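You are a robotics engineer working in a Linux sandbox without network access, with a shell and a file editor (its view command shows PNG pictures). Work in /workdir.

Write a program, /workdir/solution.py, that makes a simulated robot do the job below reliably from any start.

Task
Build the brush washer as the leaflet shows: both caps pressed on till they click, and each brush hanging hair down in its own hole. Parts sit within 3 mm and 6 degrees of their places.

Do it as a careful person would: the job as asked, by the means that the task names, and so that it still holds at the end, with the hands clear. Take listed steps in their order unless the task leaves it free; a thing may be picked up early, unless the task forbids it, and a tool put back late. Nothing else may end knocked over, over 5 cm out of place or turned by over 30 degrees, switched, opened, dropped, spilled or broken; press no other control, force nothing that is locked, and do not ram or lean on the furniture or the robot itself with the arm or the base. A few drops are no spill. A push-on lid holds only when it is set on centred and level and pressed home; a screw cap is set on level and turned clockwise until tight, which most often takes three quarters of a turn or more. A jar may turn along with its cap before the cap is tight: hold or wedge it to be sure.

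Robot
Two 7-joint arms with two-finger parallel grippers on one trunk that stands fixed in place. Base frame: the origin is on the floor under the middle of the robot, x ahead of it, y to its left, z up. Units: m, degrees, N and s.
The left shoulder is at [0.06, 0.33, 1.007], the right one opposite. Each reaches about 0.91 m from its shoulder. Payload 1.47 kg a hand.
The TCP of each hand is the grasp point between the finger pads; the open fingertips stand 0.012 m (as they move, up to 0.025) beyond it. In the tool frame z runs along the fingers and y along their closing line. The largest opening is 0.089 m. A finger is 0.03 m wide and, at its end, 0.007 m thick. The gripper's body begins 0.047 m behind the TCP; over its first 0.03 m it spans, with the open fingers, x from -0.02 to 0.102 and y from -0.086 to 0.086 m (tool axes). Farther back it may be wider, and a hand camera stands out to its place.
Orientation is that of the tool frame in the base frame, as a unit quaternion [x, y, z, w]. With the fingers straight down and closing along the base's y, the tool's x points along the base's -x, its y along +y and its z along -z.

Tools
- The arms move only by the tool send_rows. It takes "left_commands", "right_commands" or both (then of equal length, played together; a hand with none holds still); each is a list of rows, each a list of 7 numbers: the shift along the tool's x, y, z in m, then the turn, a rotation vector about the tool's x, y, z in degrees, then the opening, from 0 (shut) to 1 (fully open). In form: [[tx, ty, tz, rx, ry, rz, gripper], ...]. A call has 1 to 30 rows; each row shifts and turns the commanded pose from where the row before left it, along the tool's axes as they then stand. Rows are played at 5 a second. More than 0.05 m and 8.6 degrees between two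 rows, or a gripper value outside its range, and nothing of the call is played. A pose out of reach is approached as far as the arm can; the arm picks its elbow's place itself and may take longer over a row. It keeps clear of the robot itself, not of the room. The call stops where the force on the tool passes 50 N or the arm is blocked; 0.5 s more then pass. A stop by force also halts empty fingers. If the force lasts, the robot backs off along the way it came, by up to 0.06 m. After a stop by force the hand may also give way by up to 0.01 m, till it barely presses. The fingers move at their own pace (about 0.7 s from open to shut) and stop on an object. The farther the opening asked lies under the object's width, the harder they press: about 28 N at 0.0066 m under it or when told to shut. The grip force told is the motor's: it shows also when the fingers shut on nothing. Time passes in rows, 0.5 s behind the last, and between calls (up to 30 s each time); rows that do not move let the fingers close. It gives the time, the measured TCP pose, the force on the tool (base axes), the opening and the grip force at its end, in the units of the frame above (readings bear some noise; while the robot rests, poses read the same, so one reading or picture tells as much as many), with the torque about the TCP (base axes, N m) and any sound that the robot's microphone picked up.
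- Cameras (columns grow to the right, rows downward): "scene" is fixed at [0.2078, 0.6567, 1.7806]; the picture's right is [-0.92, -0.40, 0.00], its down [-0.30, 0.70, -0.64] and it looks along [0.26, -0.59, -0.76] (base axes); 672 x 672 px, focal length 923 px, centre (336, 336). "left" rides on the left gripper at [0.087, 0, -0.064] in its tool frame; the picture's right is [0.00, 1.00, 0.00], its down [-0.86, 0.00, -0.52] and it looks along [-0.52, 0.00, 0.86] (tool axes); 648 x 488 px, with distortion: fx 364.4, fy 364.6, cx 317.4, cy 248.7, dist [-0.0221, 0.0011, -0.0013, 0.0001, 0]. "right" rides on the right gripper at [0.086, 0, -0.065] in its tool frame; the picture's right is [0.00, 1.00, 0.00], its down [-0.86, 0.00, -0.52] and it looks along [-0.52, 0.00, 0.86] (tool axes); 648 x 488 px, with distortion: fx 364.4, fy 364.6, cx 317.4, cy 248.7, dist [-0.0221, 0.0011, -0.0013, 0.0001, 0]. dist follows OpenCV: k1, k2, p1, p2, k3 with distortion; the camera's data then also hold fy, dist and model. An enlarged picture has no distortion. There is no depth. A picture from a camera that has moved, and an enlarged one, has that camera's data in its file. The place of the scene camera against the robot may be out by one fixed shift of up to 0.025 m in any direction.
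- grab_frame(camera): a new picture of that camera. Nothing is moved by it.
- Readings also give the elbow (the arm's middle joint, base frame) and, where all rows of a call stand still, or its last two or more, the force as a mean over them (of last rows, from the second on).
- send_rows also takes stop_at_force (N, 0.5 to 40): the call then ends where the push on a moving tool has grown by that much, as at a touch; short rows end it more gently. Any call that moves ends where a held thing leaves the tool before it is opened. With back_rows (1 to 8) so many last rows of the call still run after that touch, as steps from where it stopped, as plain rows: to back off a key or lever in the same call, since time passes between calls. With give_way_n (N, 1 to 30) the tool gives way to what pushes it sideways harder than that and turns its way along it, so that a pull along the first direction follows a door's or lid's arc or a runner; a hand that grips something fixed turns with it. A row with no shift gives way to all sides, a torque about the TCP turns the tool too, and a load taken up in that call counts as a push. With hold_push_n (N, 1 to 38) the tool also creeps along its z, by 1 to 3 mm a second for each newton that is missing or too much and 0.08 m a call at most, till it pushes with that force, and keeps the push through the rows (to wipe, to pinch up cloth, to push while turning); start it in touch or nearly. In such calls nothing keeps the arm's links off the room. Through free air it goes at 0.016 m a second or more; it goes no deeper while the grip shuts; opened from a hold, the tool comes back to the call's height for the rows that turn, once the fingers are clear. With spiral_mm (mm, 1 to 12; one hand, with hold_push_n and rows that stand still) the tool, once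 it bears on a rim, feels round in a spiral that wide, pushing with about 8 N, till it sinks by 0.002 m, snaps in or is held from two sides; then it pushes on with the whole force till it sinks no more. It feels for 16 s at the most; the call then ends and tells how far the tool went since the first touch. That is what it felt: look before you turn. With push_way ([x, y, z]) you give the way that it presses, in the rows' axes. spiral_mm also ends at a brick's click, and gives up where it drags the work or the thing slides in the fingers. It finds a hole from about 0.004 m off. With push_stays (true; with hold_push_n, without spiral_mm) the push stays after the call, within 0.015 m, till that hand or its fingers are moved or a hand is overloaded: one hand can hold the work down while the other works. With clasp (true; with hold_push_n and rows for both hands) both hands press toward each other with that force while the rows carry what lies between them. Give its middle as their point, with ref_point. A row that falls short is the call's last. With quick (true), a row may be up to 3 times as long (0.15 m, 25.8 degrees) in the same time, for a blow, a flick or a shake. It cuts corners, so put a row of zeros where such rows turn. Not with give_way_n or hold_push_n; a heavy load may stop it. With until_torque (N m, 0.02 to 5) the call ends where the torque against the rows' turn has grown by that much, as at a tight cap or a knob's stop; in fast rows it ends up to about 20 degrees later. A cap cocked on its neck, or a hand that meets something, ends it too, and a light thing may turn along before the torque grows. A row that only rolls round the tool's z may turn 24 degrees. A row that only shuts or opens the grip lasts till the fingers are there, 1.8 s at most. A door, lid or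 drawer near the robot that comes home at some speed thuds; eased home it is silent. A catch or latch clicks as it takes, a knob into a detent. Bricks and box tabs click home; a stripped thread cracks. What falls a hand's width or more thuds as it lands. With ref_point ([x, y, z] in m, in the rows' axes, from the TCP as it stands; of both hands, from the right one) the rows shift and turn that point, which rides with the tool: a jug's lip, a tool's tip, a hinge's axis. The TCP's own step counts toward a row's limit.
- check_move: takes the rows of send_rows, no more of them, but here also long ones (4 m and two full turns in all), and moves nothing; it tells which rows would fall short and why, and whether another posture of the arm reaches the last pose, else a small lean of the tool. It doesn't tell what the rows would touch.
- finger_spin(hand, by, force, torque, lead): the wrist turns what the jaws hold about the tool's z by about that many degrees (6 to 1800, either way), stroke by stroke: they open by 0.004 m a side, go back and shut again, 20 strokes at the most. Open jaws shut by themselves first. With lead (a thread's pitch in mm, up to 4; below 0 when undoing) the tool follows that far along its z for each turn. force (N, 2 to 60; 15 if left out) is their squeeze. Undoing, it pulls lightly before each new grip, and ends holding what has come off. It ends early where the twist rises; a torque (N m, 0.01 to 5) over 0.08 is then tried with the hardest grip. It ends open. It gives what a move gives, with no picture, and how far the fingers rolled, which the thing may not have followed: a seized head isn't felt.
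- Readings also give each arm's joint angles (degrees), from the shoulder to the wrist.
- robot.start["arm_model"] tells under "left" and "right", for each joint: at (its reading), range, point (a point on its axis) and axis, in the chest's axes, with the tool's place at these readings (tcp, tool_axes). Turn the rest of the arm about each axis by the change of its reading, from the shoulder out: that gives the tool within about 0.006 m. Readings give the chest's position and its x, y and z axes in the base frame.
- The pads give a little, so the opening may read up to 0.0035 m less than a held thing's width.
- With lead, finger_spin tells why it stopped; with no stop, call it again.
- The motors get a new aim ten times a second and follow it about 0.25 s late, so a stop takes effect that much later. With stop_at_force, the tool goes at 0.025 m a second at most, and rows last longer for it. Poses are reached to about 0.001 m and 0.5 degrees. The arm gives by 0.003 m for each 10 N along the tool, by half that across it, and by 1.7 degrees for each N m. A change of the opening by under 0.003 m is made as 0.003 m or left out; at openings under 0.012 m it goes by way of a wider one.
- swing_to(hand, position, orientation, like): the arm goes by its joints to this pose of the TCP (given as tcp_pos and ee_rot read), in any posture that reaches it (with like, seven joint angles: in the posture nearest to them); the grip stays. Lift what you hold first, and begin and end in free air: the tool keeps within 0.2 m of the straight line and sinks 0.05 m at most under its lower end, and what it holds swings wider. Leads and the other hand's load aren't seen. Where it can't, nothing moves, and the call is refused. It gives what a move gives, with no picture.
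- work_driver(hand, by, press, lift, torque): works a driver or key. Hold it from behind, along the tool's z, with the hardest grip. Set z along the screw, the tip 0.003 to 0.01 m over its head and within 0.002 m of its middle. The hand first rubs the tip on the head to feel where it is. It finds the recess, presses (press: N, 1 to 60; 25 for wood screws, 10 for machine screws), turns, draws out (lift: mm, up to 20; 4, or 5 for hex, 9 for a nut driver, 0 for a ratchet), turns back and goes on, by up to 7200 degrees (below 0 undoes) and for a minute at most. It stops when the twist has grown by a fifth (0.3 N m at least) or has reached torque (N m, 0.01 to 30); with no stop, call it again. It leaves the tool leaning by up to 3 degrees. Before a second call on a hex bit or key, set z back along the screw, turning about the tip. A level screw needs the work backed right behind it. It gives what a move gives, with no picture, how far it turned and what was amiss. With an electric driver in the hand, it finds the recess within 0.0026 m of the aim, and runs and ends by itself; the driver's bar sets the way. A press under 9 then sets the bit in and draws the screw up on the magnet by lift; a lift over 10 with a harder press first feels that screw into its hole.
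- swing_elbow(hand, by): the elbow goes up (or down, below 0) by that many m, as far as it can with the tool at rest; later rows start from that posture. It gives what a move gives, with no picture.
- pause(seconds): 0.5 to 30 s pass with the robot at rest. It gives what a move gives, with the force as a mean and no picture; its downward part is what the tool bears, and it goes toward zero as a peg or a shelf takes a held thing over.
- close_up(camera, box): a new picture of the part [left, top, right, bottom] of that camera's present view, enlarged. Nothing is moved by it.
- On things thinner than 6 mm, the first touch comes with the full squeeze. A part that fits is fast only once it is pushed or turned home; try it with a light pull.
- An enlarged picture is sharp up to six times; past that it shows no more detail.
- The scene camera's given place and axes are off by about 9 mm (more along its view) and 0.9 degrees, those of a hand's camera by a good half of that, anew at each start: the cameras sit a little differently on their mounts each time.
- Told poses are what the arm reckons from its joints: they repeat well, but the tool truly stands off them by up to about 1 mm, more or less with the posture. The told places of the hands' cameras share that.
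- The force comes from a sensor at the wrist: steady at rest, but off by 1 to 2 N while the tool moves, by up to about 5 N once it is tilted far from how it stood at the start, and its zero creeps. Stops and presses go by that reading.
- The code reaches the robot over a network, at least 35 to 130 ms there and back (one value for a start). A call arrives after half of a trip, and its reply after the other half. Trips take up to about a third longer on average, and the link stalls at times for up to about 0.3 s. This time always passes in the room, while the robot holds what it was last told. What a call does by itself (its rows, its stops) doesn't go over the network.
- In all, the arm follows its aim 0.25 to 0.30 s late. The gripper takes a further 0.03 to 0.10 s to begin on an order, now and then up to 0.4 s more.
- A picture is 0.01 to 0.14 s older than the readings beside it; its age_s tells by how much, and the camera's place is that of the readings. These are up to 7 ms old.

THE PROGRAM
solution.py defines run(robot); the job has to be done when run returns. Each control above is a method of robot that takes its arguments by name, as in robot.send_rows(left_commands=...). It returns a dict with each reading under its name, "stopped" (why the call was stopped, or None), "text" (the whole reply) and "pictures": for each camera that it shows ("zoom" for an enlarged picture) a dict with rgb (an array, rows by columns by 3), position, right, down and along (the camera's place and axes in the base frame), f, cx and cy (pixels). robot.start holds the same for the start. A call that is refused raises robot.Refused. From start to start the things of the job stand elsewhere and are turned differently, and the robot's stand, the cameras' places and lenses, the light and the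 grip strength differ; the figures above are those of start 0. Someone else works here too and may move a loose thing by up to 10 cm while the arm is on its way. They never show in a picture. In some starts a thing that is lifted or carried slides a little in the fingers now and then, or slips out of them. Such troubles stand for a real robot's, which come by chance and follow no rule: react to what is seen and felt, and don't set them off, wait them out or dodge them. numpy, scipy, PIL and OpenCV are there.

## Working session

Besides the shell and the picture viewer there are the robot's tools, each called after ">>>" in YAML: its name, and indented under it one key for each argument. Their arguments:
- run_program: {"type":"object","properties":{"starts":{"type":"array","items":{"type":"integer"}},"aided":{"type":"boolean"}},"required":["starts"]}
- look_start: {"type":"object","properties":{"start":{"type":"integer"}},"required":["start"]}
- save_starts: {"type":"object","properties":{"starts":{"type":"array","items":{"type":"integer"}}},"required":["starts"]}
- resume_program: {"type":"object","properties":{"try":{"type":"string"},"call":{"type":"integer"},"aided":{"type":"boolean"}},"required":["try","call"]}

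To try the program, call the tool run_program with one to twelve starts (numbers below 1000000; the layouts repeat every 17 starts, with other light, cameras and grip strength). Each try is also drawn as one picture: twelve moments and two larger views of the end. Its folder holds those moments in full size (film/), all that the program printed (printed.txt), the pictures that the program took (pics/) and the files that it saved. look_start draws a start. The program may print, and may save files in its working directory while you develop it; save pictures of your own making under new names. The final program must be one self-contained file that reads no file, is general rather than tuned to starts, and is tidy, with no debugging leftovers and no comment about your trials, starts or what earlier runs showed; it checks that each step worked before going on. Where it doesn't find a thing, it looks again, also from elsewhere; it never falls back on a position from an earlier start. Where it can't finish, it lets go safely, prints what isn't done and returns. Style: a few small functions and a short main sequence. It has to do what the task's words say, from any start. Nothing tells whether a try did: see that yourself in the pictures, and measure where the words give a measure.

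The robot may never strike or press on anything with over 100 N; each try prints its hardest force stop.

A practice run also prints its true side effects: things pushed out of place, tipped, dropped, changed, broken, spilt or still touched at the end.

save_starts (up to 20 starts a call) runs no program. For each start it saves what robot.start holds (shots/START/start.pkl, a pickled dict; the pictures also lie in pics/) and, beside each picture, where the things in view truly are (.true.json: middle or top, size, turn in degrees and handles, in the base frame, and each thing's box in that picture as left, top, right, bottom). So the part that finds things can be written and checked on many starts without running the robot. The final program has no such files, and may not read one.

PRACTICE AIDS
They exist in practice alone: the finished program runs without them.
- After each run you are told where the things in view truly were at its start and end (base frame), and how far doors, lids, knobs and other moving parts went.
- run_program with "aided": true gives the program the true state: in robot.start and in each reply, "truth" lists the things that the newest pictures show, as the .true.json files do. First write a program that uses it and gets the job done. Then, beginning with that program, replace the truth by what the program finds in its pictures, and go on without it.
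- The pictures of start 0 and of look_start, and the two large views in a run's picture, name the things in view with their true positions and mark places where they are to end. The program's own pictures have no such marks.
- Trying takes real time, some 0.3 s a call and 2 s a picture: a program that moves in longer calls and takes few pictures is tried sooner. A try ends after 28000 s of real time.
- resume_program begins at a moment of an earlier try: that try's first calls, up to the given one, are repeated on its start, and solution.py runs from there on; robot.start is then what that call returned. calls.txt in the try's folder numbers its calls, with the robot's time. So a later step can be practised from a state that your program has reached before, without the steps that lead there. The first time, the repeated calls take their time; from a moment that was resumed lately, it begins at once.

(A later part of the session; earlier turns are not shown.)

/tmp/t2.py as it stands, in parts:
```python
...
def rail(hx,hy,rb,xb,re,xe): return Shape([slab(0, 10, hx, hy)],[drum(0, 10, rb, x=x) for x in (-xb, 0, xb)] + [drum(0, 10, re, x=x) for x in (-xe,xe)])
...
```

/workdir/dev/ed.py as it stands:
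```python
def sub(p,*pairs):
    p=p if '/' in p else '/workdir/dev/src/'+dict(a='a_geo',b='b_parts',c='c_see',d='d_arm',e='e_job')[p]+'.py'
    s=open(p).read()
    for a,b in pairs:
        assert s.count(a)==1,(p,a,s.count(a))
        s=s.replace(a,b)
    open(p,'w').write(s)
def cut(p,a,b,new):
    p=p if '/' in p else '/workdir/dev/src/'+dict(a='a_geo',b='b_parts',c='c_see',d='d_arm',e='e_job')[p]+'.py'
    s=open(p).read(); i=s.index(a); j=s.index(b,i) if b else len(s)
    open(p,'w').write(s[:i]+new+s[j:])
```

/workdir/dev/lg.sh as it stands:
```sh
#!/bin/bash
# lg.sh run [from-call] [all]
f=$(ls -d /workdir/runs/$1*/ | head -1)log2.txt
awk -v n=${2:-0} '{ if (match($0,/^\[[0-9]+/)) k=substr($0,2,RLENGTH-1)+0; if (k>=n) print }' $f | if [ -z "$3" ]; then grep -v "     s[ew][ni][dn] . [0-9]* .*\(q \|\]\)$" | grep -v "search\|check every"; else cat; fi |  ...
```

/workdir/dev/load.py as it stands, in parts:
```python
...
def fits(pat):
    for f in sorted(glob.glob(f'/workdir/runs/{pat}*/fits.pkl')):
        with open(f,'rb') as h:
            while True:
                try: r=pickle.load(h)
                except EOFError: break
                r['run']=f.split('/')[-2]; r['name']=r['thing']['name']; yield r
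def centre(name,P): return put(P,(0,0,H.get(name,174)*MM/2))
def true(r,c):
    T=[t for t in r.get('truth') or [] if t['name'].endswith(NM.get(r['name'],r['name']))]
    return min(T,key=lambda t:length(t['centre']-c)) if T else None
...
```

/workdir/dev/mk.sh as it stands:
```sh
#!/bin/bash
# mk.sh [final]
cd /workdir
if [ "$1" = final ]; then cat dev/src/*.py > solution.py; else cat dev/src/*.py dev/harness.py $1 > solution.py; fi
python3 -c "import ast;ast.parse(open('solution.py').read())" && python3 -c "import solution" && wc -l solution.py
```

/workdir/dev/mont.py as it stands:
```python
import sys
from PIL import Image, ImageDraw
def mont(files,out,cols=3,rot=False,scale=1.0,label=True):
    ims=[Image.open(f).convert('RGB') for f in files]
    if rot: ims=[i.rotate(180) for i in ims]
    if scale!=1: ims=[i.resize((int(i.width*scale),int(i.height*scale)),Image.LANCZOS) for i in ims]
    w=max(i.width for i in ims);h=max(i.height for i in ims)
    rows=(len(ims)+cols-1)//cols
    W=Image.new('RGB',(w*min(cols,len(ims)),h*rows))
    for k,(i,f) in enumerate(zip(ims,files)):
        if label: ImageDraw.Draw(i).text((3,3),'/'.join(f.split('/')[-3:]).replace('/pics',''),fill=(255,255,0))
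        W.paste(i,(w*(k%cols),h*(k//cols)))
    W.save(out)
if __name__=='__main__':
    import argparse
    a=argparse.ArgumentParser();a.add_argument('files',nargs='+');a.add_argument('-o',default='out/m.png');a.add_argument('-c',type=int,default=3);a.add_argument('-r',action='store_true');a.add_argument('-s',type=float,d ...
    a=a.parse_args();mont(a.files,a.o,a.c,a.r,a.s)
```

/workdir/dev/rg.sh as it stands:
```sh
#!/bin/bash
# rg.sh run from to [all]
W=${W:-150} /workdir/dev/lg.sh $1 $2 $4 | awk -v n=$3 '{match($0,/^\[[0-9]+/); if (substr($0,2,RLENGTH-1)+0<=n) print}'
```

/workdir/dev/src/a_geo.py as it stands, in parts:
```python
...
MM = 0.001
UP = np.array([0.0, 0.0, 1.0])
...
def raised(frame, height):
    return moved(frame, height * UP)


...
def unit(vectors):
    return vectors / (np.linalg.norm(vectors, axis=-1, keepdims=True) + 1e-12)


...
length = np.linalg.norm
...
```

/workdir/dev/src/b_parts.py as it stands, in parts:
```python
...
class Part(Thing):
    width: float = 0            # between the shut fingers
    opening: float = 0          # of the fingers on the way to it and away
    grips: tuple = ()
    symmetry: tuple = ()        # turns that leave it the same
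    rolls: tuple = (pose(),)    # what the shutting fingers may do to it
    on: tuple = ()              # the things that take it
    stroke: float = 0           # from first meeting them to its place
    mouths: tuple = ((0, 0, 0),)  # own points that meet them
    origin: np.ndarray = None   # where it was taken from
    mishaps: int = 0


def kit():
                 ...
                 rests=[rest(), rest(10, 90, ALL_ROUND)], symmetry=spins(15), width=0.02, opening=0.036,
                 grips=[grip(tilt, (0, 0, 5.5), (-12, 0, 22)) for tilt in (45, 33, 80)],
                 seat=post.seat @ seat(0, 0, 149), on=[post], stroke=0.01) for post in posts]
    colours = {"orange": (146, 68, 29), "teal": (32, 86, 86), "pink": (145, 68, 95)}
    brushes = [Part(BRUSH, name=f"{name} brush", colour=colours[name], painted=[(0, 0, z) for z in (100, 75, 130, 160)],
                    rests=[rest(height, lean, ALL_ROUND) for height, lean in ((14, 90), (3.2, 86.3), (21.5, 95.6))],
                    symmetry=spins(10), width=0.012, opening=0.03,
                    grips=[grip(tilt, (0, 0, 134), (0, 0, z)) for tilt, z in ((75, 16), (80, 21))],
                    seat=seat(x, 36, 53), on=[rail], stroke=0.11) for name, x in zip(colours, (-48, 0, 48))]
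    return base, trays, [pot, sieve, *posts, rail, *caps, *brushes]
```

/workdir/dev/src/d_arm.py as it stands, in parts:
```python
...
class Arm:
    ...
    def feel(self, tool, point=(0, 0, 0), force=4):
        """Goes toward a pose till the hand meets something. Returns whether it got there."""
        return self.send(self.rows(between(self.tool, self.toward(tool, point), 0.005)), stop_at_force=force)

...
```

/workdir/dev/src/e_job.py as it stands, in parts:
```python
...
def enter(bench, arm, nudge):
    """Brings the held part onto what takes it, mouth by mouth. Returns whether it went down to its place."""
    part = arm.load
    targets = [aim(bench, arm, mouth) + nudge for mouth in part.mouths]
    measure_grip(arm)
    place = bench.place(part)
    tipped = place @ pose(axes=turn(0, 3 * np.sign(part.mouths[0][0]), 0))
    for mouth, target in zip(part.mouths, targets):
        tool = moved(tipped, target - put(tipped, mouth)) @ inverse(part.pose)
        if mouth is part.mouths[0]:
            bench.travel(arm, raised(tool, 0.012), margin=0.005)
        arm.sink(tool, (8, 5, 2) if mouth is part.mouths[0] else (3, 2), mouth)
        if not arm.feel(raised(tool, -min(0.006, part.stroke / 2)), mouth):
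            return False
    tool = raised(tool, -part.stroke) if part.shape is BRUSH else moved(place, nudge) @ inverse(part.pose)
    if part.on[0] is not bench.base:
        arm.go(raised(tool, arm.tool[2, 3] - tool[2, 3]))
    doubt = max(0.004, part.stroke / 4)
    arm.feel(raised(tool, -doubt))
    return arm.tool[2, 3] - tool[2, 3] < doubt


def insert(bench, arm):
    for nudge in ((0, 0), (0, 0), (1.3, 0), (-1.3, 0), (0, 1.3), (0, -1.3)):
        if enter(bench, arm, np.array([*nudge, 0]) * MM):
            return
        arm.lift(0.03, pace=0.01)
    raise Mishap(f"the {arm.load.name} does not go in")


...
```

View /workdir/out/a.png

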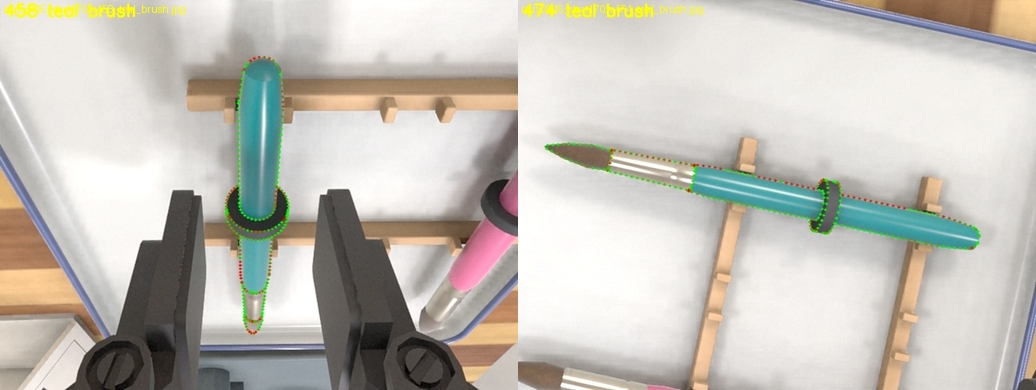

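```bash
cd /workdir/dev && cat > t30.py <<'EOF'
from load import *
rows=[]
for pat in sys.argv[1:]:
    R=[r for r in fits(pat) if r['truth']]
    for i,r in enumerate(R):
        if 'brush' in r['name'] and r['play']=='HELD' and r['score']>.28 and R[i-1]['name']=='rail':
            nxt=[q for q in R[i+1:i+4] if q['name']==r['name'] and q['built']]
            if not nxt: continue
            q=nxt[0]; rail=R[i-1]
            c=centre('rail',rail['found']); t=true(rail,c)
            if not t: continue
            er=c-t['centre']
            c=centre('b',r['tool']@r['found']); t=true(r,c)
            if not t: continue
            eh=c-t['centre']
            tb=true(q,centre('b',q['found'])); tr=[t for t in q['truth'] if t['name']=='brush rail']
            if not tb or not tr: continue
            x={'o':-48,'t':0,'p':48}[r['name'][0]]*MM; ax=rail['found'][:3,0]*np.sign(-rail['found'][1,0])
            off=tb['centre']-(tr[0]['centre']+x*ax); seen=centre('b',q['found'])-tb['centre']
            A=r['tool'][:3,:3]; f=unit(A[:,2]*(1,1,0)); s=np.cross(UP,f); P=np.array([f,s])
            rows.append(np.r_[P@er,P@eh,P@(er-eh),P@off,P@seen,tb['tilt']*MM]*1e3)
X=np.array(rows); np.set_printoptions(precision=2); print(len(X)); print('rail held aim off seen tilt (forward, side)'); print('mean',X.mean(0)); print('std ',X.std(0))
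print('corr aim/off',np.corrcoef(X[:,4],X[:,6])[0,1],np.corrcoef(X[:,5],X[:,7])[0,1]); print(np.percentile(length(X[:,6:8],axis=1),[25,50,75,90,100]))
EOF
python3 t30.py 033 034 035 036 040
```

```text
57
rail held aim off seen tilt (forward, side)
mean [-0.64 -0.03 -1.    0.11  0.36 -0.14  0.24 -0.06 -0.96  0.1   0.47]
std  [0.95 0.62 0.77 0.65 0.66 0.37 0.87 0.76 0.78 0.69 0.5 ]
corr aim/off 0.2538168030188746 0.058795530080678525
[0.8  1.01 1.41 1.62 2.41]
```

```bash
cd /workdir && cp -r dev/src dev/src_045 && cat > /tmp/e.py <<'EOF'
import sys; sys.path.insert(0,'/workdir/dev')
from ed import *
sub('e',
("""    arm.feel(raised(tool, -doubt))
    return""","""    for height in (0.009, 0.006, 0.003, -doubt) if part.stroke > 0.03 else (-doubt,):
        if not arm.feel(raised(tool, height), part.neck):
            break
    return"""))
sub('b',
("""    origin: np.ndarray""","""    neck: tuple = (0, 0, 0)     # own point that is centred in them at the end
    origin: np.ndarray"""),
("""on=[rail], stroke=0.11) for name, x in zip(colours, (-48, 0, 48))]""","""on=[rail], stroke=0.11, neck=(0, 0, 0.105))
               for name, x in zip(colours, (-48, 0, 48))]"""))
EOF
python3 /tmp/e.py; dev/mk.sh
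```

```text
1322 solution.py
```

>>> run_program:
  starts: [181,182,183,184,185,186,187,188]
  aided: true

```text
start 181: the program ran to its end; ended at 875 s after 639 calls; force stops 0; side effects: none; picture: runs/046_start181/film.png
truly, at the start (base frame, m): washer base middle [0.473, 0.02, 0.774], turned -90.0 degrees; rinsing pot middle [0.475, 0.345, 0.792], turned -90.0 degrees; pot sieve middle [0.475, 0.255, 0.801], turned -90.0 degrees; washer post middle [0.565, 0.35, 0.845], turned -90.0 degrees; washer post middle [0.565, 0.29, 0.845], turned -90.0 degrees; brush rail middle [0.569, -0.249, 0.769], turned -87.0 degrees; orange brush middle [0.478, -0.256, 0.778], turned 3.0 degrees; teal brush middle [0.522, -0.254, 0.778], turned 3.0 degrees; pink brush middle [0.434, -0.258, 0.778], turned 3.0 degrees; post cap middle [0.565, 0.2, 0.772], turned -90.0 degrees; post cap middle [0.51, 0.2, 0.772], turned -90.0 degrees; washer part tray middle [0.51, 0.28, 0.77], turned -90.0 degrees; hanging part tray middle [0.503, -0.252, 0.768], turned -87.0 degrees; washer leaflet middle [0.715, 0.045, 0.893], turned -90.0 degrees; brush drawer middle [0.546, 0.09, 0.648], slid to 0.0 (shut 0.0, open 0.3)
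truly, at the end (base frame, m): washer base middle [0.473, 0.02, 0.774], turned -90.0 degrees; rinsing pot middle [0.442, 0.02, 0.8], turned -103.0 degrees; pot sieve middle [0.441, 0.02, 0.813], turned -89.0 degrees; washer post middle [0.509, 0.115, 0.853], turned -106.0 degrees; washer post middle [0.509, -0.074, 0.853], turned -120.0 degrees; brush rail middle [0.509, 0.02, 0.918], turned -90.0 degrees; orange brush middle [0.51, 0.069, 0.9], turned 26.0 degrees; teal brush middle [0.511, 0.02, 0.9], turned 15.0 degrees; pink brush middle [0.509, -0.027, 0.9], turned 17.0 degrees; post cap middle [0.508, 0.115, 0.931], turned -89.0 degrees; post cap middle [0.509, -0.074, 0.931], turned -102.0 degrees; blank sheet middle [0.48, -0.51, 0.76], its own corners [[0.399, -0.433, 0.761], [0.411, -0.598, 0.761], [0.56, -0.587, 0.761], [0.549, -0.423, 0.761]], 100% lying open; washer part tray middle [0.51, 0.28, 0.77], turned -90.0 degrees; hanging part tray middle [0.502, -0.252, 0.768], turned -88.0 degrees
truly, parts that move: brush drawer slides from 0 (shut) to 300 (open) mm: 0 at the start, 0 to 0 on the way, 0 at the end; mixing flap turns from 0 (shut) to 180 (open) degrees: 180 at the start, 180 to 180 on the way, 180 at the end
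Trying again: the sieve is not where it should be.

start 182: the program ran to its end; ended at 846 s after 616 calls; force stops 0; side effects: none; picture: runs/046_start182/film.png
truly, at the start (base frame, m): washer base middle [0.626, -0.142, 0.774], turned -89.0 degrees; rinsing pot middle [0.61, 0.19, 0.792], turned -87.0 degrees; pot sieve middle [0.614, 0.1, 0.801], turned -87.0 degrees; washer post middle [0.7, 0.199, 0.845], turned -87.0 degrees; washer post middle [0.703, 0.139, 0.845], turned -87.0 degrees; brush rail middle [0.714, -0.442, 0.769], turned -95.0 degrees; orange brush middle [0.623, -0.436, 0.778], turned -5.0 degrees; teal brush middle [0.667, -0.44, 0.778], turned -5.0 degrees; pink brush middle [0.579, -0.432, 0.778], turned -5.0 degrees; post cap middle [0.706, 0.049, 0.772], turned -87.0 degrees; post cap middle [0.651, 0.047, 0.772], turned -87.0 degrees
truly, at the end (base frame, m): washer base middle [0.626, -0.142, 0.774], turned -89.0 degrees; rinsing pot middle [0.596, -0.143, 0.8], turned -107.0 degrees; pot sieve middle [0.596, -0.142, 0.813], turned -88.0 degrees; washer post middle [0.664, -0.236, 0.853], turned -117.0 degrees; washer post middle [0.66, -0.046, 0.853], turned -101.0 degrees; brush rail middle [0.663, -0.141, 0.918], turned -88.0 degrees; orange brush middle [0.66, -0.093, 0.9], turned 8.0 degrees; teal brush middle [0.662, -0.141, 0.9], turned 7.0 degrees; pink brush middle [0.664, -0.189, 0.9], turned 1.0 degrees; post cap middle [0.661, -0.046, 0.931], turned -85.0 degrees; post cap middle [0.665, -0.236, 0.931], turned -92.0 degrees; hanging part tray middle [0.647, -0.436, 0.768], turned -95.0 degrees
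truly, parts that move: brush drawer slides from 0 (shut) to 300 (open) mm: 0 at the start, 0 to 0 on the way, 0 at the end; mixing flap turns from 0 (shut) to 180 (open) degrees: 180 at the start, 180 to 180 on the way, 180 at the end

start 183: the program ran to its end; ended at 853 s after 602 calls; force stops 0; side effects: none; picture: runs/046_start183/film.png
truly, at the start (base frame, m): washer base middle [0.526, -0.035, 0.774], turned -96.0 degrees; rinsing pot middle [0.516, 0.307, 0.792], turned -90.0 degrees; pot sieve middle [0.515, 0.217, 0.801], turned -90.0 degrees; washer post middle [0.607, 0.311, 0.845], turned -90.0 degrees; washer post middle [0.606, 0.251, 0.845], turned -90.0 degrees; brush rail middle [0.607, -0.316, 0.769], turned -86.0 degrees; orange brush middle [0.517, -0.324, 0.778], turned 4.0 degrees; teal brush middle [0.561, -0.321, 0.778], turned 4.0 degrees; pink brush middle [0.473, -0.326, 0.778], turned 4.0 degrees; post cap middle [0.605, 0.161, 0.772], turned -90.0 degrees; post cap middle [0.55, 0.162, 0.772], turned -90.0 degrees; washer part tray middle [0.551, 0.242, 0.77], turned -90.0 degrees; hanging part tray middle [0.541, -0.32, 0.768], turned -86.0 degrees; washer leaflet middle [0.765, -0.005, 0.893], turned -90.0 degrees; brush drawer middle [0.596, 0.04, 0.648], slid to 0.0 (shut 0.0, open 0.3)
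truly, at the end (base frame, m): washer base middle [0.526, -0.035, 0.774], turned -96.0 degrees; rinsing pot middle [0.496, -0.031, 0.8], turned -98.0 degrees; pot sieve middle [0.496, -0.031, 0.813], turned -96.0 degrees; washer post middle [0.573, 0.056, 0.853], turned -113.0 degrees; washer post middle [0.551, -0.134, 0.854], turned -127.0 degrees; brush rail middle [0.562, -0.039, 0.918], turned -96.0 degrees; orange brush middle [0.566, 0.008, 0.9], turned 21.0 degrees; teal brush middle [0.562, -0.039, 0.9], turned 10.0 degrees; pink brush middle [0.557, -0.087, 0.9], turned 11.0 degrees; post cap middle [0.572, 0.056, 0.931], turned -97.0 degrees; post cap middle [0.551, -0.133, 0.931], turned -116.0 degrees; blank sheet middle [0.53, -0.56, 0.76], its own corners [[0.449, -0.483, 0.761], [0.461, -0.648, 0.761], [0.61, -0.637, 0.761], [0.599, -0.473, 0.761]], 100% lying open; hanging part tray middle [0.541, -0.32, 0.768], turned -86.0 degrees; washer part tray middle [0.551, 0.242, 0.77], turned -90.0 degrees
truly, parts that move: brush drawer slides from 0 (shut) to 300 (open) mm: 0 at the start, 0 to 0 on the way, 0 at the end; mixing flap turns from 0 (shut) to 180 (open) degrees: 180 at the start, 180 to 180 on the way, 180 at the end

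start 184: the program ran to its end; ended at 853 s after 613 calls; force stops 0; side effects: none; picture: runs/046_start184/film.png
truly, at the start (base frame, m): washer base middle [0.592, 0.006, 0.774], turned -98.0 degrees; rinsing pot middle [0.56, 0.354, 0.792], turned -87.0 degrees; pot sieve middle [0.565, 0.265, 0.801], turned -87.0 degrees; washer post middle [0.65, 0.365, 0.845], turned -87.0 degrees; washer post middle [0.653, 0.305, 0.845], turned -87.0 degrees; brush rail middle [0.666, -0.261, 0.769], turned -88.0 degrees; orange brush middle [0.575, -0.266, 0.778], turned 2.0 degrees; teal brush middle [0.619, -0.264, 0.778], turned 2.0 degrees; pink brush middle [0.531, -0.268, 0.778], turned 2.0 degrees; post cap middle [0.658, 0.215, 0.772], turned -87.0 degrees; post cap middle [0.603, 0.212, 0.772], turned -87.0 degrees; washer part tray middle [0.598, 0.292, 0.77], turned -87.0 degrees; hanging part tray middle [0.6, -0.263, 0.768], turned -88.0 degrees
truly, at the end (base frame, m): washer base middle [0.592, 0.006, 0.774], turned -98.0 degrees; rinsing pot middle [0.562, 0.009, 0.8], turned -106.0 degrees; pot sieve middle [0.562, 0.009, 0.813], turned -98.0 degrees; washer post middle [0.64, 0.095, 0.853], turned -109.0 degrees; washer post middle [0.615, -0.093, 0.853], turned -111.0 degrees; brush rail middle [0.628, 0.001, 0.918], turned -97.0 degrees; orange brush middle [0.635, 0.049, 0.9], turned 19.0 degrees; teal brush middle [0.629, 0.002, 0.9], turned 16.0 degrees; pink brush middle [0.622, -0.047, 0.9], turned 9.0 degrees; post cap middle [0.641, 0.095, 0.931], turned -98.0 degrees; post cap middle [0.615, -0.094, 0.931], turned -95.0 degrees; blank sheet middle [0.58, -0.51, 0.76], its own corners [[0.499, -0.433, 0.761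], [0.511, -0.598, 0.761], [0.661, -0.587, 0.761], [0.649, -0.422, 0.761]], 100% lying open; washer part tray middle [0.598, 0.292, 0.77], turned -87.0 degrees; hanging part tray middle [0.6, -0.263, 0.768], turned -88.0 degrees
truly, parts that move: brush drawer slides from 0 (shut) to 300 (open) mm: 0 at the start, 0 to 0 on the way, 0 at the end; mixing flap turns from 0 (shut) to 180 (open) degrees: 180 at the start, 180 to 180 on the way, 180 at the end

start 185: the program ran to its end; ended at 862 s after 603 calls; force stops 0; side effects: none; picture: runs/046_start185/film.png
truly, at the start (base frame, m): washer base middle [0.645, 0.007, 0.774], turned -84.0 degrees; rinsing pot middle [0.622, 0.351, 0.792], turned -90.0 degrees; pot sieve middle [0.621, 0.261, 0.801], turned -90.0 degrees; washer post middle [0.712, 0.355, 0.845], turned -90.0 degrees; washer post middle [0.712, 0.295, 0.845], turned -90.0 degrees; brush rail middle [0.72, -0.278, 0.769], turned -90.0 degrees; orange brush middle [0.629, -0.28, 0.778], turned 0.0 degrees; teal brush middle [0.673, -0.28, 0.778], turned 0.0 degrees; pink brush middle [0.585, -0.281, 0.778], turned 0.0 degrees; post cap middle [0.711, 0.205, 0.772], turned -90.0 degrees; post cap middle [0.656, 0.206, 0.772], turned -90.0 degrees; washer part tray middle [0.656, 0.286, 0.77], turned -90.0 degrees; blank sheet middle [0.63, -0.51, 0.76], its own corners [[0.549, -0.433, 0.761], [0.561, -0.598, 0.761], [0.71, -0.587, 0.761], [0.699, -0.423, 0.761]], 100% lying open
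truly, at the end (base frame, m): washer base middle [0.645, 0.007, 0.774], turned -84.0 degrees; rinsing pot middle [0.615, 0.004, 0.8], turned -117.0 degrees; pot sieve middle [0.615, 0.004, 0.813], turned -84.0 degrees; washer post middle [0.691, -0.084, 0.853], turned -113.0 degrees; washer post middle [0.67, 0.105, 0.853], turned -97.0 degrees; brush rail middle [0.68, 0.011, 0.918], turned -84.0 degrees; orange brush middle [0.676, 0.058, 0.9], turned 12.0 degrees; teal brush middle [0.68, 0.011, 0.9], turned 11.0 degrees; pink brush middle [0.685, -0.038, 0.9], turned 13.0 degrees; post cap middle [0.67, 0.106, 0.931], turned -79.0 degrees; post cap middle [0.69, -0.083, 0.931], turned -106.0 degrees; blank sheet middle [0.63, -0.51, 0.76], its own corners [[0.549, -0.433, 0.761], [0.561, -0.598, 0.761], [0.71, -0.587, 0.761], [0.699, -0.423, 0.761]], 100% lying open; hanging part tray middle [0.654, -0.278, 0.768], turned -90.0 degrees; washer part tray middle [0.656, 0.286, 0.77], turned -90.0 degrees
truly, parts that move: brush drawer slides from 0 (shut) to 300 (open) mm: 0 at the start, 0 to 0 on the way, 0 at the end; mixing flap turns from 0 (shut) to 180 (open) degrees: 180 at the start, 180 to 180 on the way, 180 at the end

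start 186: the program ran to its end; ended at 838 s after 603 calls; force stops 0; side effects: none; picture: runs/046_start186/film.png
truly, at the start (base frame, m): washer base middle [0.531, 0.008, 0.774], turned -84.0 degrees; rinsing pot middle [0.523, 0.376, 0.792], turned -91.0 degrees; pot sieve middle [0.521, 0.286, 0.801], turned -91.0 degrees; washer post middle [0.614, 0.379, 0.845], turned -91.0 degrees; washer post middle [0.612, 0.319, 0.845], turned -91.0 degrees; brush rail middle [0.624, -0.294, 0.769], turned -89.0 degrees; orange brush middle [0.534, -0.297, 0.778], turned 1.0 degrees; teal brush middle [0.578, -0.296, 0.778], turned 1.0 degrees; pink brush middle [0.49, -0.298, 0.778], turned 1.0 degrees; post cap middle [0.61, 0.229, 0.772], turned -91.0 degrees; post cap middle [0.555, 0.23, 0.772], turned -91.0 degrees; washer part tray middle [0.557, 0.31, 0.77], turned -91.0 degrees; hanging part tray middle [0.558, -0.295, 0.768], turned -89.0 degrees; washer leaflet middle [0.765, 0.045, 0.893], turned -90.0 degrees; brush drawer middle [0.596, 0.09, 0.648], slid to 0.0 (shut 0.0, open 0.3)
truly, at the end (base frame, m): washer base middle [0.531, 0.008, 0.774], turned -84.0 degrees; rinsing pot middle [0.501, 0.004, 0.8], turned -99.0 degrees; pot sieve middle [0.501, 0.003, 0.813], turned -84.0 degrees; washer post middle [0.557, 0.106, 0.854], turned -116.0 degrees; washer post middle [0.577, -0.083, 0.853], turned -118.0 degrees; brush rail middle [0.567, 0.011, 0.918], turned -84.0 degrees; orange brush middle [0.562, 0.059, 0.9], turned 22.0 degrees; teal brush middle [0.568, 0.011, 0.9], turned 2.0 degrees; pink brush middle [0.571, -0.036, 0.9], turned -2.0 degrees; post cap middle [0.557, 0.106, 0.931], turned -98.0 degrees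; post cap middle [0.577, -0.083, 0.931], turned -117.0 degrees; blank sheet middle [0.53, -0.51, 0.76], its own corners [[0.449, -0.433, 0.761], [0.461, -0.598, 0.761], [0.61, -0.587, 0.761], [0.599, -0.423, 0.761]], 100% lying open; washer part tray middle [0.557, 0.31, 0.77], turned -91.0 degrees; hanging part tray middle [0.559, -0.294, 0.768], turned -89.0 degrees
truly, parts that move: brush drawer slides from 0 (shut) to 300 (open) mm: 0 at the start, 0 to 0 on the way, 0 at the end; mixing flap turns from 0 (shut) to 180 (open) degrees: 180 at the start, 180 to 180 on the way, 180 at the end
Trying again: the pot is not where it should be.

start 187: the program ran to its end; ended at 1138 s after 732 calls; force stops 0; side effects: none; picture: runs/046_start187/film.png
truly, at the start (base frame, m): washer base middle [0.623, -0.052, 0.774], turned -91.0 degrees; rinsing pot middle [0.569, 0.291, 0.792], turned -95.0 degrees; pot sieve middle [0.561, 0.202, 0.801], turned -95.0 degrees; washer post middle [0.659, 0.288, 0.845], turned -95.0 degrees; washer post middle [0.654, 0.229, 0.845], turned -95.0 degrees; brush rail middle [0.667, -0.322, 0.769], turned -93.0 degrees; orange brush middle [0.577, -0.319, 0.778], turned -3.0 degrees; teal brush middle [0.621, -0.321, 0.778], turned -3.0 degrees; pink brush middle [0.533, -0.316, 0.778], turned -3.0 degrees; post cap middle [0.645, 0.139, 0.772], turned -95.0 degrees; post cap middle [0.591, 0.144, 0.772], turned -95.0 degrees; hanging part tray middle [0.601, -0.318, 0.768], turned -93.0 degrees
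truly, at the end (base frame, m): washer base middle [0.623, -0.052, 0.774], turned -91.0 degrees; rinsing pot middle [0.593, -0.052, 0.8], turned -125.0 degrees; pot sieve middle [0.592, -0.051, 0.813], turned -91.0 degrees; washer post middle [0.659, 0.288, 0.845], turned -95.0 degrees; washer post middle [0.763, -0.244, 0.772], turned 61.0 degrees; brush rail middle [0.667, -0.322, 0.769], turned -93.0 degrees; orange brush middle [0.577, -0.319, 0.778], turned -3.0 degrees; teal brush middle [0.62, -0.321, 0.778], turned -3.0 degrees; pink brush middle [0.533, -0.316, 0.778], turned -3.0 degrees; post cap middle [0.645, 0.139, 0.772], turned -95.0 degrees; post cap middle [0.591, 0.144, 0.772], turned -95.0 degrees; blank sheet middle [0.58, -0.56, 0.76], its own corners [[0.499, -0.483, 0.761], [0.511, -0.648, 0.761], [0.66, -0.637, 0.761], [0.649, -0.473, 0.761]], 100% lying open; hanging part tray middle [0.601, -0.318, 0.768], turned -93.0 degrees; washer part tray middle [0.598, 0.223, 0.77], turned -95.0 degrees
truly, parts that move: brush drawer slides from 0 (shut) to 300 (open) mm: 0 at the start, 0 to 0 on the way, 0 at the end; mixing flap turns from 0 (shut) to 180 (open) degrees: 180 at the start, 180 to 180 on the way, 180 at the end
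Trying again: the post slipped out of the fingers.
Trying again: the fingers do not get down to the post.
Trying again: the fingers do not get down to the post.
Trying again: the post slipped out of the fingers.
Trying again: the fingers do not get down to the post.
Trying again: no hand can reach the post.
Stopped: the post could not be put on. Not done: ['post', 'post', 'rail', 'cap', 'cap', 'orange brush', 'teal brush', 'pink brush']

start 188: the program ran to its end; ended at 968 s after 671 calls; force stops 0; side effects: none; picture: runs/046_start188/film.png
truly, at the start (base frame, m): washer base middle [0.524, -0.148, 0.774], turned -86.0 degrees; rinsing pot middle [0.508, 0.191, 0.792], turned -92.0 degrees; pot sieve middle [0.504, 0.102, 0.801], turned -92.0 degrees; washer post middle [0.598, 0.193, 0.845], turned -92.0 degrees; washer post middle [0.596, 0.133, 0.845], turned -92.0 degrees; brush rail middle [0.61, -0.423, 0.769], turned -86.0 degrees; orange brush middle [0.52, -0.431, 0.778], turned 4.0 degrees; teal brush middle [0.564, -0.428, 0.778], turned 4.0 degrees; pink brush middle [0.476, -0.434, 0.778], turned 4.0 degrees; post cap middle [0.592, 0.043, 0.772], turned -92.0 degrees; post cap middle [0.537, 0.045, 0.772], turned -92.0 degrees; washer part tray middle [0.54, 0.125, 0.77], turned -92.0 degrees; hanging part tray middle [0.544, -0.428, 0.768], turned -86.0 degrees; washer leaflet middle [0.765, -0.105, 0.893], turned -90.0 degrees; blank sheet middle [0.53, -0.66, 0.76], its own corners [[0.449, -0.583, 0.761], [0.461, -0.748, 0.761], [0.611, -0.737, 0.761], [0.599, -0.572, 0.761]], 100% lying open; brush drawer middle [0.596, -0.06, 0.648], slid to 0.0 (shut 0.0, open 0.3)
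truly, at the end (base frame, m): washer base middle [0.524, -0.148, 0.774], turned -86.0 degrees; rinsing pot middle [0.494, -0.149, 0.8], turned -106.0 degrees; pot sieve middle [0.493, -0.15, 0.813], turned -87.0 degrees; washer post middle [0.567, -0.24, 0.853], turned -115.0 degrees; washer post middle [0.553, -0.05, 0.853], turned -104.0 degrees; brush rail middle [0.56, -0.145, 0.918], turned -86.0 degrees; orange brush middle [0.555, -0.097, 0.9], turned 16.0 degrees; teal brush middle [0.559, -0.144, 0.9], turned 11.0 degrees; pink brush middle [0.565, -0.193, 0.9], turned 6.0 degrees; post cap middle [0.553, -0.051, 0.931], turned -89.0 degrees; post cap middle [0.567, -0.24, 0.931], turned -96.0 degrees; hanging part tray middle [0.542, -0.428, 0.768], turned -86.0 degrees; blank sheet middle [0.53, -0.66, 0.76], its own corners [[0.449, -0.583, 0.761], [0.461, -0.748, 0.761], [0.611, -0.737, 0.761], [0.599, -0.572, 0.761]], 100% lying open
truly, parts that move: brush drawer slides from 0 (shut) to 300 (open) mm: 0 at the start, 0 to 0 on the way, 0 at the end; mixing flap turns from 0 (shut) to 180 (open) degrees: 180 at the start, 180 to 180 on the way, 180 at the end
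Trying again: the post slipped out of the fingers.
```

```bash
cd /workdir; grep -h 'FINAL after' runs/046*/log2.txt | cut -d' ' -f3-; (cd dev; python3 t30.py 046); W=175 dev/lg.sh 046_start187 all | awk '/slipped/{p=1} p' | grep -E 'MISHAP|PLAN|TRI|see post|stopped|check' | cut -c1-175 | head -70
```

```text
FINAL after  pot1.0 sie2.0 pos1.1 pos0.5 rai0.1 cap0.9 cap0.8 ora1.4 tea2.0 pin0.9
FINAL after  pot0.3 sie0.7 pos0.5 pos0.6 rai1.0 cap0.9 cap1.2 ora0.9 tea0.2 pin0.9
FINAL after  pot0.7 sie0.7 pos0.8 pos1.0 rai0.2 cap0.5 cap0.8 ora1.3 tea0.2 pin0.7
FINAL after  pot1.0 sie1.0 pos0.5 pos0.7 rai0.4 cap1.0 cap0.7 ora0.9 tea1.6 pin1.0
FINAL after  pot0.2 sie0.2 pos0.6 pos1.0 rai0.8 cap1.1 cap1.1 ora0.6 tea0.8 pin1.4
FINAL after  pot0.9 sie1.9 pos0.6 pos0.6 rai0.8 cap0.4 cap0.3 ora0.6 tea1.4 pin0.8
FINAL after  pot1.2 sie1.1 pos0.6 pos0.8 rai0.4 cap0.3 cap0.4 ora1.6 tea1.7 pin1.7
21
rail held aim off seen tilt (forward, side)
mean [-0.8   0.3  -1.11 -0.    0.32  0.3   0.18  0.15 -1.3   0.23  0.62]
std  [0.93 0.9  0.87 0.86 1.16 0.33 0.91 0.52 0.75 0.75 0.49]
corr aim/off 0.6774118305487232 0.1920113777265857
[0.81 1.   1.33 1.41 1.92]
```

```bash
cd /workdir && grep -E 'MISHAP|PLAN post|TRI|stopped|check .*short' runs/046_start187/log2.txt | awk '/slipped/{p=1} p' | sed 's/q \[[^]]*\]//; s/  */ /g' | cut -c1-170 | head -60
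```

```text
[233 284s] MISHAP the post slipped out of the fingers
[258 320s] TRI post 0.68 at [713.5 -73.9 768.8] axis [0.02, -1.0, 0.01] err [ 0.8 -1.4 2.2] tilt 90 2.6s
[258 320s] TRI post 0.31 at [ 719.1 -226.1 768.2] axis [-0.01, 1.0, -0.05] err [ 4.5 5.3 -2.8] tilt 90 1.9s
[272 344s] TRI post 0.16 at [ 655.7 -138.1 812.6] axis [-0.01, 0.06, 1.0] err [-59. 18.6 125. ] tilt 90 2.4s
[272 344s] TRI post 0.17 at [ 686.7 -112.9 825. ] axis [-0.18, -0.39, 0.9] err [-41.8 8.1 129.7] tilt 90 2.2s
[284 365s] TRI post 0.26 at [ 721. -226.4 769.2] axis [-0.01, 1.0, -0.04] err [ 6.5 5. -0.8] tilt 90 2.5s
[284 365s] TRI post 0.60 at [713.7 -73.9 768.7] axis [0.02, -1.0, 0.01] err [ 0.9 -1.4 2.5] tilt 90 2.1s
[296 385s] TRI post 0.29 at [ 716.1 -222. 792.1] axis [0.03, 0.98, -0.2] err [4.2 7.8 8.9] tilt 90 1.8s
[296 385s] TRI post 0.27 at [720.5 -63.7 752.1] axis [-0.06, -0.91, 0.42] err [ 1.9 16.2 18.3] tilt 90 1.9s
[308 406s] TRI post 0.26 at [731.9 34. 764.7] axis [-0.2, 0.11, 0.97] err [ 1.9 194.5 75.1] tilt 90 1.7s
[308 406s] TRI post 0.28 at [733.8 42.6 752.6] axis [-0.06, -0.26, 0.96] err [ 15.2 174.1 62.3] tilt 90 1.7s
[324 430s] TRI post 0.69 at [713.5 -73.9 768.9] axis [0.02, -1.0, 0.0] err [ 0.9 -1.4 2.3] tilt 90 2.7s
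[324 430s] TRI post 0.47 at [ 716. -226.5 770.2] axis [-0.02, 1.0, -0.01] err [0.8 5. 2.3] tilt 90 1.7s
[330 447s] PLAN post right grip [4] head -89 roll 0.00 ext 0.594 crowd 1.6; head -2 roll 0.00 ext 0.364 crowd 0.0; 4.7s
[340 473s] send r 4 [ 714.5 -158.5 807.9] F [-0.9, 0.1, -0.3] w 34.4 0 q stopped in row 2 (right hand): the force on the tool changed by as much as was asked; the command
[340 473s] MISHAP the fingers do not get down to the post
[360 505s] TRI post 0.68 at [713.4 -73.8 768.2] axis [0.02, -1.0, 0.0] err [ 0.8 -1.2 1.4] tilt 90 2.0s
[360 505s] TRI post 0.42 at [ 716.2 -226.2 768.3] axis [-0.02, 1.0, -0.0] err [0.8 5.3 0.9] tilt 90 1.8s
[372 527s] TRI post 0.23 at [712.6 -50.6 767.4] axis [0.01, -1.0, 0.04] err [-0.5 22. 3.6] tilt 90 1.6s
[372 527s] TRI post 0.36 at [ 714.8 -214.2 771.8] axis [-0.01, 1.0, -0.04] err [-0. 17.2 1.8] tilt 90 1.7s
[384 547s] TRI post 0.23 at [ 732.4 -237.7 758.9] axis [-0.05, 0.98, 0.2] err [14.1 -7.9 8. ] tilt 90 1.6s
[384 547s] TRI post 0.22 at [724.5 -81.1 787.7] axis [0.05, -0.98, -0.17] err [14.3 -7.4 7.4] tilt 90 1.5s
[396 565s] TRI post 0.44 at [ 716.2 -225.9 767.8] axis [-0.02, 1.0, -0.0] err [0.9 5.5 0.5] tilt 90 1.6s
[396 565s] TRI post 0.67 at [713.4 -73.7 768.4] axis [0.02, -1.0, 0.0] err [ 0.8 -1.2 1.6] tilt 90 1.8s
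[408 585s] TRI post 0.29 at [ 714.6 -202.8 773.7] axis [-0.01, 1.0, -0.05] err [-0.1 28.6 2.7] tilt 90 2.0s
[408 585s] TRI post 0.22 at [713.3 -49.9 765.6] axis [0.01, -1.0, 0.06] err [-0.1 22.8 3.3] tilt 90 1.7s
[426 610s] TRI post 0.28 at [741.6 -79.6 789.6] axis [0.02, -1.0, 0.05] err [29.1 -7. 26.4] tilt 90 1.8s
[426 610s] TRI post 0.33 at [ 745.5 -232.9 793. ] axis [-0.02, 1.0, -0.03] err [29.6 -1.4 24. ] tilt 90 1.5s
[432 628s] PLAN post right grip [4] head -89 roll 0.00 ext 0.593 crowd 1.8; head 13 roll 0.00 ext 0.372 crowd 0.0; 4.1s
[442 652s] send r 4 [ 714.9 -157.9 804.6] F [-0.6, 0.1, -0.3] w 34.0 0 q stopped in row 3 (right hand): the force on the tool changed by as much as was asked; the command
[442 652s] MISHAP the fingers do not get down to the post
[462 682s] TRI post 0.68 at [713.4 -73.9 768.1] axis [0.02, -1.0, 0.0] err [ 0.8 -1.3 1.3] tilt 90 1.8s
[462 682s] TRI post 0.44 at [ 716.2 -226.2 767.9] axis [-0.02, 1.0, -0.0] err [0.8 5.3 0.7] tilt 90 1.7s
[474 702s] TRI post 0.34 at [ 748.2 -232.9 791. ] axis [-0.03, 1.0, -0.01] err [31.6 -1.5 22.9] tilt 90 1.5s
[474 702s] TRI post 0.29 at [741.7 -79.4 794.9] axis [0.04, -1.0, -0.02] err [30.9 -6.8 26.4] tilt 90 1.7s
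[486 722s] TRI post 0.25 at [712.7 -51. 768.9] axis [0.02, -1.0, -0.01] err [ 0.4 21.5 1.5] tilt 90 2.1s
[486 722s] TRI post 0.34 at [ 732. -202.8 758.2] axis [-0.03, 1.0, -0.04] err [ 15.9 28.6 -12.1] tilt 90 1.7s
[502 745s] TRI post 0.32 at [ 734.4 -200.1 748.8] axis [-0.07, 0.99, 0.12] err [15.2 30.6 -8.7] tilt 90 2.0s
[502 745s] TRI post 0.28 at [727.6 -52.5 754.3] axis [0.01, -1.0, 0.09] err [14.7 20.3 -5.8] tilt 90 1.6s
[516 766s] TRI post 0.44 at [ 716. -226.1 768.3] axis [-0.02, 1.0, -0.01] err [0.7 5.4 0.7] tilt 90 2.1s
[516 766s] TRI post 0.67 at [713.2 -73.8 768.4] axis [0.02, -1.0, 0.0] err [ 0.6 -1.3 1.6] tilt 90 2.1s
[524 785s] PLAN post right grip [4] head -89 roll 0.00 ext 0.593 crowd 1.8; head 13 roll 0.00 ext 0.372 crowd 0.0; 4.4s
[534 810s] send r 4 [ 715. -158.1 794.3] F [-0.6, 0.4, -0.5] w 34.0 0 q stopped in row 4 (right hand): the force on the tool changed by as much as was asked; the commande
[538 819s] send r 19 [ 640.8 -224.8 897.4] F [-1.8, 0.6, 0.6] w 0.0 23 stopped in row 18 (right hand): the held thing left the tool; the commanded pose is now the measure
[538 819s] MISHAP the post slipped out of the fingers
[560 854s] TRI post 0.63 at [ 699.9 -199.2 781.7] axis [0.81, -0.57, -0.11] err [ 1.5 -0.7 1.3] tilt 95 2.1s
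[560 854s] TRI post 0.29 at [ 828.7 -289.5 764.2] axis [-0.81, 0.57, 0.12] err [ 0.9 -0.4 1.4] tilt 95 1.7s
[572 875s] TRI post 0.37 at [ 812.4 -280.6 770.7] axis [-0.8, 0.59, 0.05] err [-14.5 10.6 2.7] tilt 95 1.5s
[572 875s] TRI post 0.69 at [ 699.3 -199.1 781.7] axis [0.81, -0.57, -0.11] err [ 0.9 -0.6 1.3] tilt 95 1.3s
[586 897s] TRI post 0.47 at [ 823.9 -286.3 764.9] axis [-0.82, 0.56, 0.12] err [-4. 2.6 2.7] tilt 95 1.3s
[586 897s] TRI post 0.66 at [ 699.7 -199.3 781.8] axis [0.81, -0.57, -0.11] err [ 1.3 -0.8 1.4] tilt 95 1.4s
[598 916s] TRI post 0.12 at [ 682.4 -208.1 771.3] axis [-0.06, -1.0, 0.04] err [-85.6 -43.4 2.3] tilt 95 1.3s
[598 916s] TRI post 0.24 at [ 683.3 -345.1 795.1] axis [0.09, 0.99, -0.13] err [-72.4 -22.6 13. ] tilt 95 1.5s
[611 933s] PLAN post right grip [6] head -36 roll -0.12 ext 0.626 crowd 0.1; head 28 roll 0.00 ext 0.372 crowd 2.9; 1.3s
[621 954s] send r 4 [ 746.1 -234. 812. ] F [-1.1, 0.3, -1.1] w 34.4 0 q stopped in row 3 (right hand): the force on the tool changed by as much as was asked; the commande
[621 954s] MISHAP the fingers do not get down to the post
[641 985s] TRI post 0.37 at [ 812.9 -280.1 768.5] axis [-0.81, 0.58, 0.07] err [-14.3 10.4 2.4] tilt 95 1.4s
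[641 985s] TRI post 0.39 at [ 699.8 -198.3 781.1] axis [0.8, -0.58, -0.17] err [ 0.3 -0.3 -4.3] tilt 95 1.4s
[653 1003s] TRI post 0.65 at [ 699.7 -199. 781.1] axis [0.81, -0.57, -0.1] err [ 1.2 -0.7 1. ] tilt 95 1.5s
[653 1003s] TRI post 0.50 at [ 824.1 -285.9 763.7] axis [-0.82, 0.56, 0.12] err [-3.8 2.9 1.6] tilt 95 1.5s
```

```bash
cd /workdir && W=140 dev/rg.sh 046_start187 228 234 all | sed 's/q \[[^]]*\]//' ; W=140 dev/rg.sh 046_start187 331 342 all | sed 's/q \[[^]]*\]//'; W=140 dev/rg.sh 046_start187 532 538 all | sed 's/q \[[^]]*\]//'; D=runs/046_start187; ls $D | grep -E '^v(33|61|62)' | tr '\n' ' '; python3 dev/mont.py $D/v324_tri0.jpg $D/v334_post.jpg $D/v337_post.jpg $D/v618_post.jpg -c 2 -s 0.8 -o out/a.png
```

```text
[228 277s] send l 1 [646.8 228.2 911.6] F [0.4, -0.6, 0.0] w 34.0 0 q 
[229 279s] send l 4 [648.1 228.2 892.8] F [0.2, -0.6, -0.2] w 34.0 0 q 
[230 280s] send l 1 [648.1 228.8 893.9] F [0.4, 0.0, 0.0] w 14.0 28 q 
[231 280s] send l 2 [648.4 228.5 913.7] F [0.3, -0.4, -1.0] w 14.0 27 q 
[231 280s] VANT post [ 0. 40. 0.]
[232 283s] send l 10 [ 652.8 -105.8 940.4] F [0.0, -0.3, -0.1] w 13.7 0 
[233 284s] send l 1 [ 652.3 -106. 940.3] F [0.1, -0.6, -0.3] w 0.0 23 q stopped in row 1 (left hand): the held thing left the tool; the comm
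[233 284s] MISHAP the post slipped out of the fingers
[234 285s] send l 1 [ 652.3 -105.9 940.3] F [0.0, -0.6, -0.2] w 10.1 0 q 
[331 454s] send r 14 [ 663.9 -171.6 1099. ] F [-0.6, 0.1, 0.0] w 34.4 0 
[332 464s] send r 6 [ 715.3 -156.3 890.6] F [-0.7, 0.1, 0.1] w 34.4 0 q 
[334 466s] see post 0.48 at [713.5 -74.7 768.9] moved [-0.1 -0.9 -0. ] [-0. -0. 0.1] err [ 0.9 -2.2 2.3] tilt 90
[335 469s] send r 3 [ 714.2 -157.9 821. ] F [-0.5, 0.4, -0.4] w 34.4 0 q 
[337 470s] see post 0.39 at [713.4 -74.5 768.9] moved [-0.1 0.2 -0. ] [-0. -0. -0.] err [ 0.8 -2. 2.3] tilt 90
[338 471s] send r 1 [ 715.5 -158.5 815.6] F [-2.2, -0.6, 1.4] w 34.4 0 q 
[339 472s] send r 1 [ 713.8 -158.4 807.2] F [-1.5, 0.3, 0.9] w 34.4 0 q 
[340 473s] send r 4 [ 714.5 -158.5 807.9] F [-0.9, 0.1, -0.3] w 34.4 0 q stopped in row 2 (right hand): 
[340 473s] MISHAP the fingers do not get down to the post
[341 474s] send r 5 [ 710. -159.4 999.1] F [-1.1, 0.6, -1.0] w 34.4 0 q 
[342 476s] send r 1 [ 709.8 -159.5 999.9] F [-0.8, 0.2, -0.3] w 88.7 0 q 
[532 808s] send r 1 [ 715. -157.9 814. ] F [-0.8, 0.4, -0.2] w 34.0 0 q 
[533 809s] send r 1 [ 714.8 -157.9 807.5] F [-0.7, 0.5, -0.1] w 34.0 0 q 
[534 810s] send r 4 [ 715. -158.1 794.3] F [-0.6, 0.4, -0.5] w 34.0 0 q stopped in row 4 (right hand): 
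[535 811s] send r 1 [ 714.9 -157.9 795.5] F [-0.6, 0.2, -0.5] w 34.0 0 q 
[536 812s] send r 1 [ 715. -157.9 795.6] F [-0.6, 0.1, -0.5] w 12.1 28 q 
[537 813s] send r 2 [ 714.8 -157.2 816.3] F [-0.6, 0.4, -1.2] w 12.1 27 q 
[537 813s] VANT post [ 0. -80. 0.]
[538 819s] send r 19 [ 640.8 -224.8 897.4] F [-1.8, 0.6, 0.6] w 0.0 23  stopped in row 18 (right hand): the 
[538 819s] MISHAP the post slipped out of the fingers
v334_post.jpg v337_post.jpg v615_post.jpg v618_post.jpg 
```

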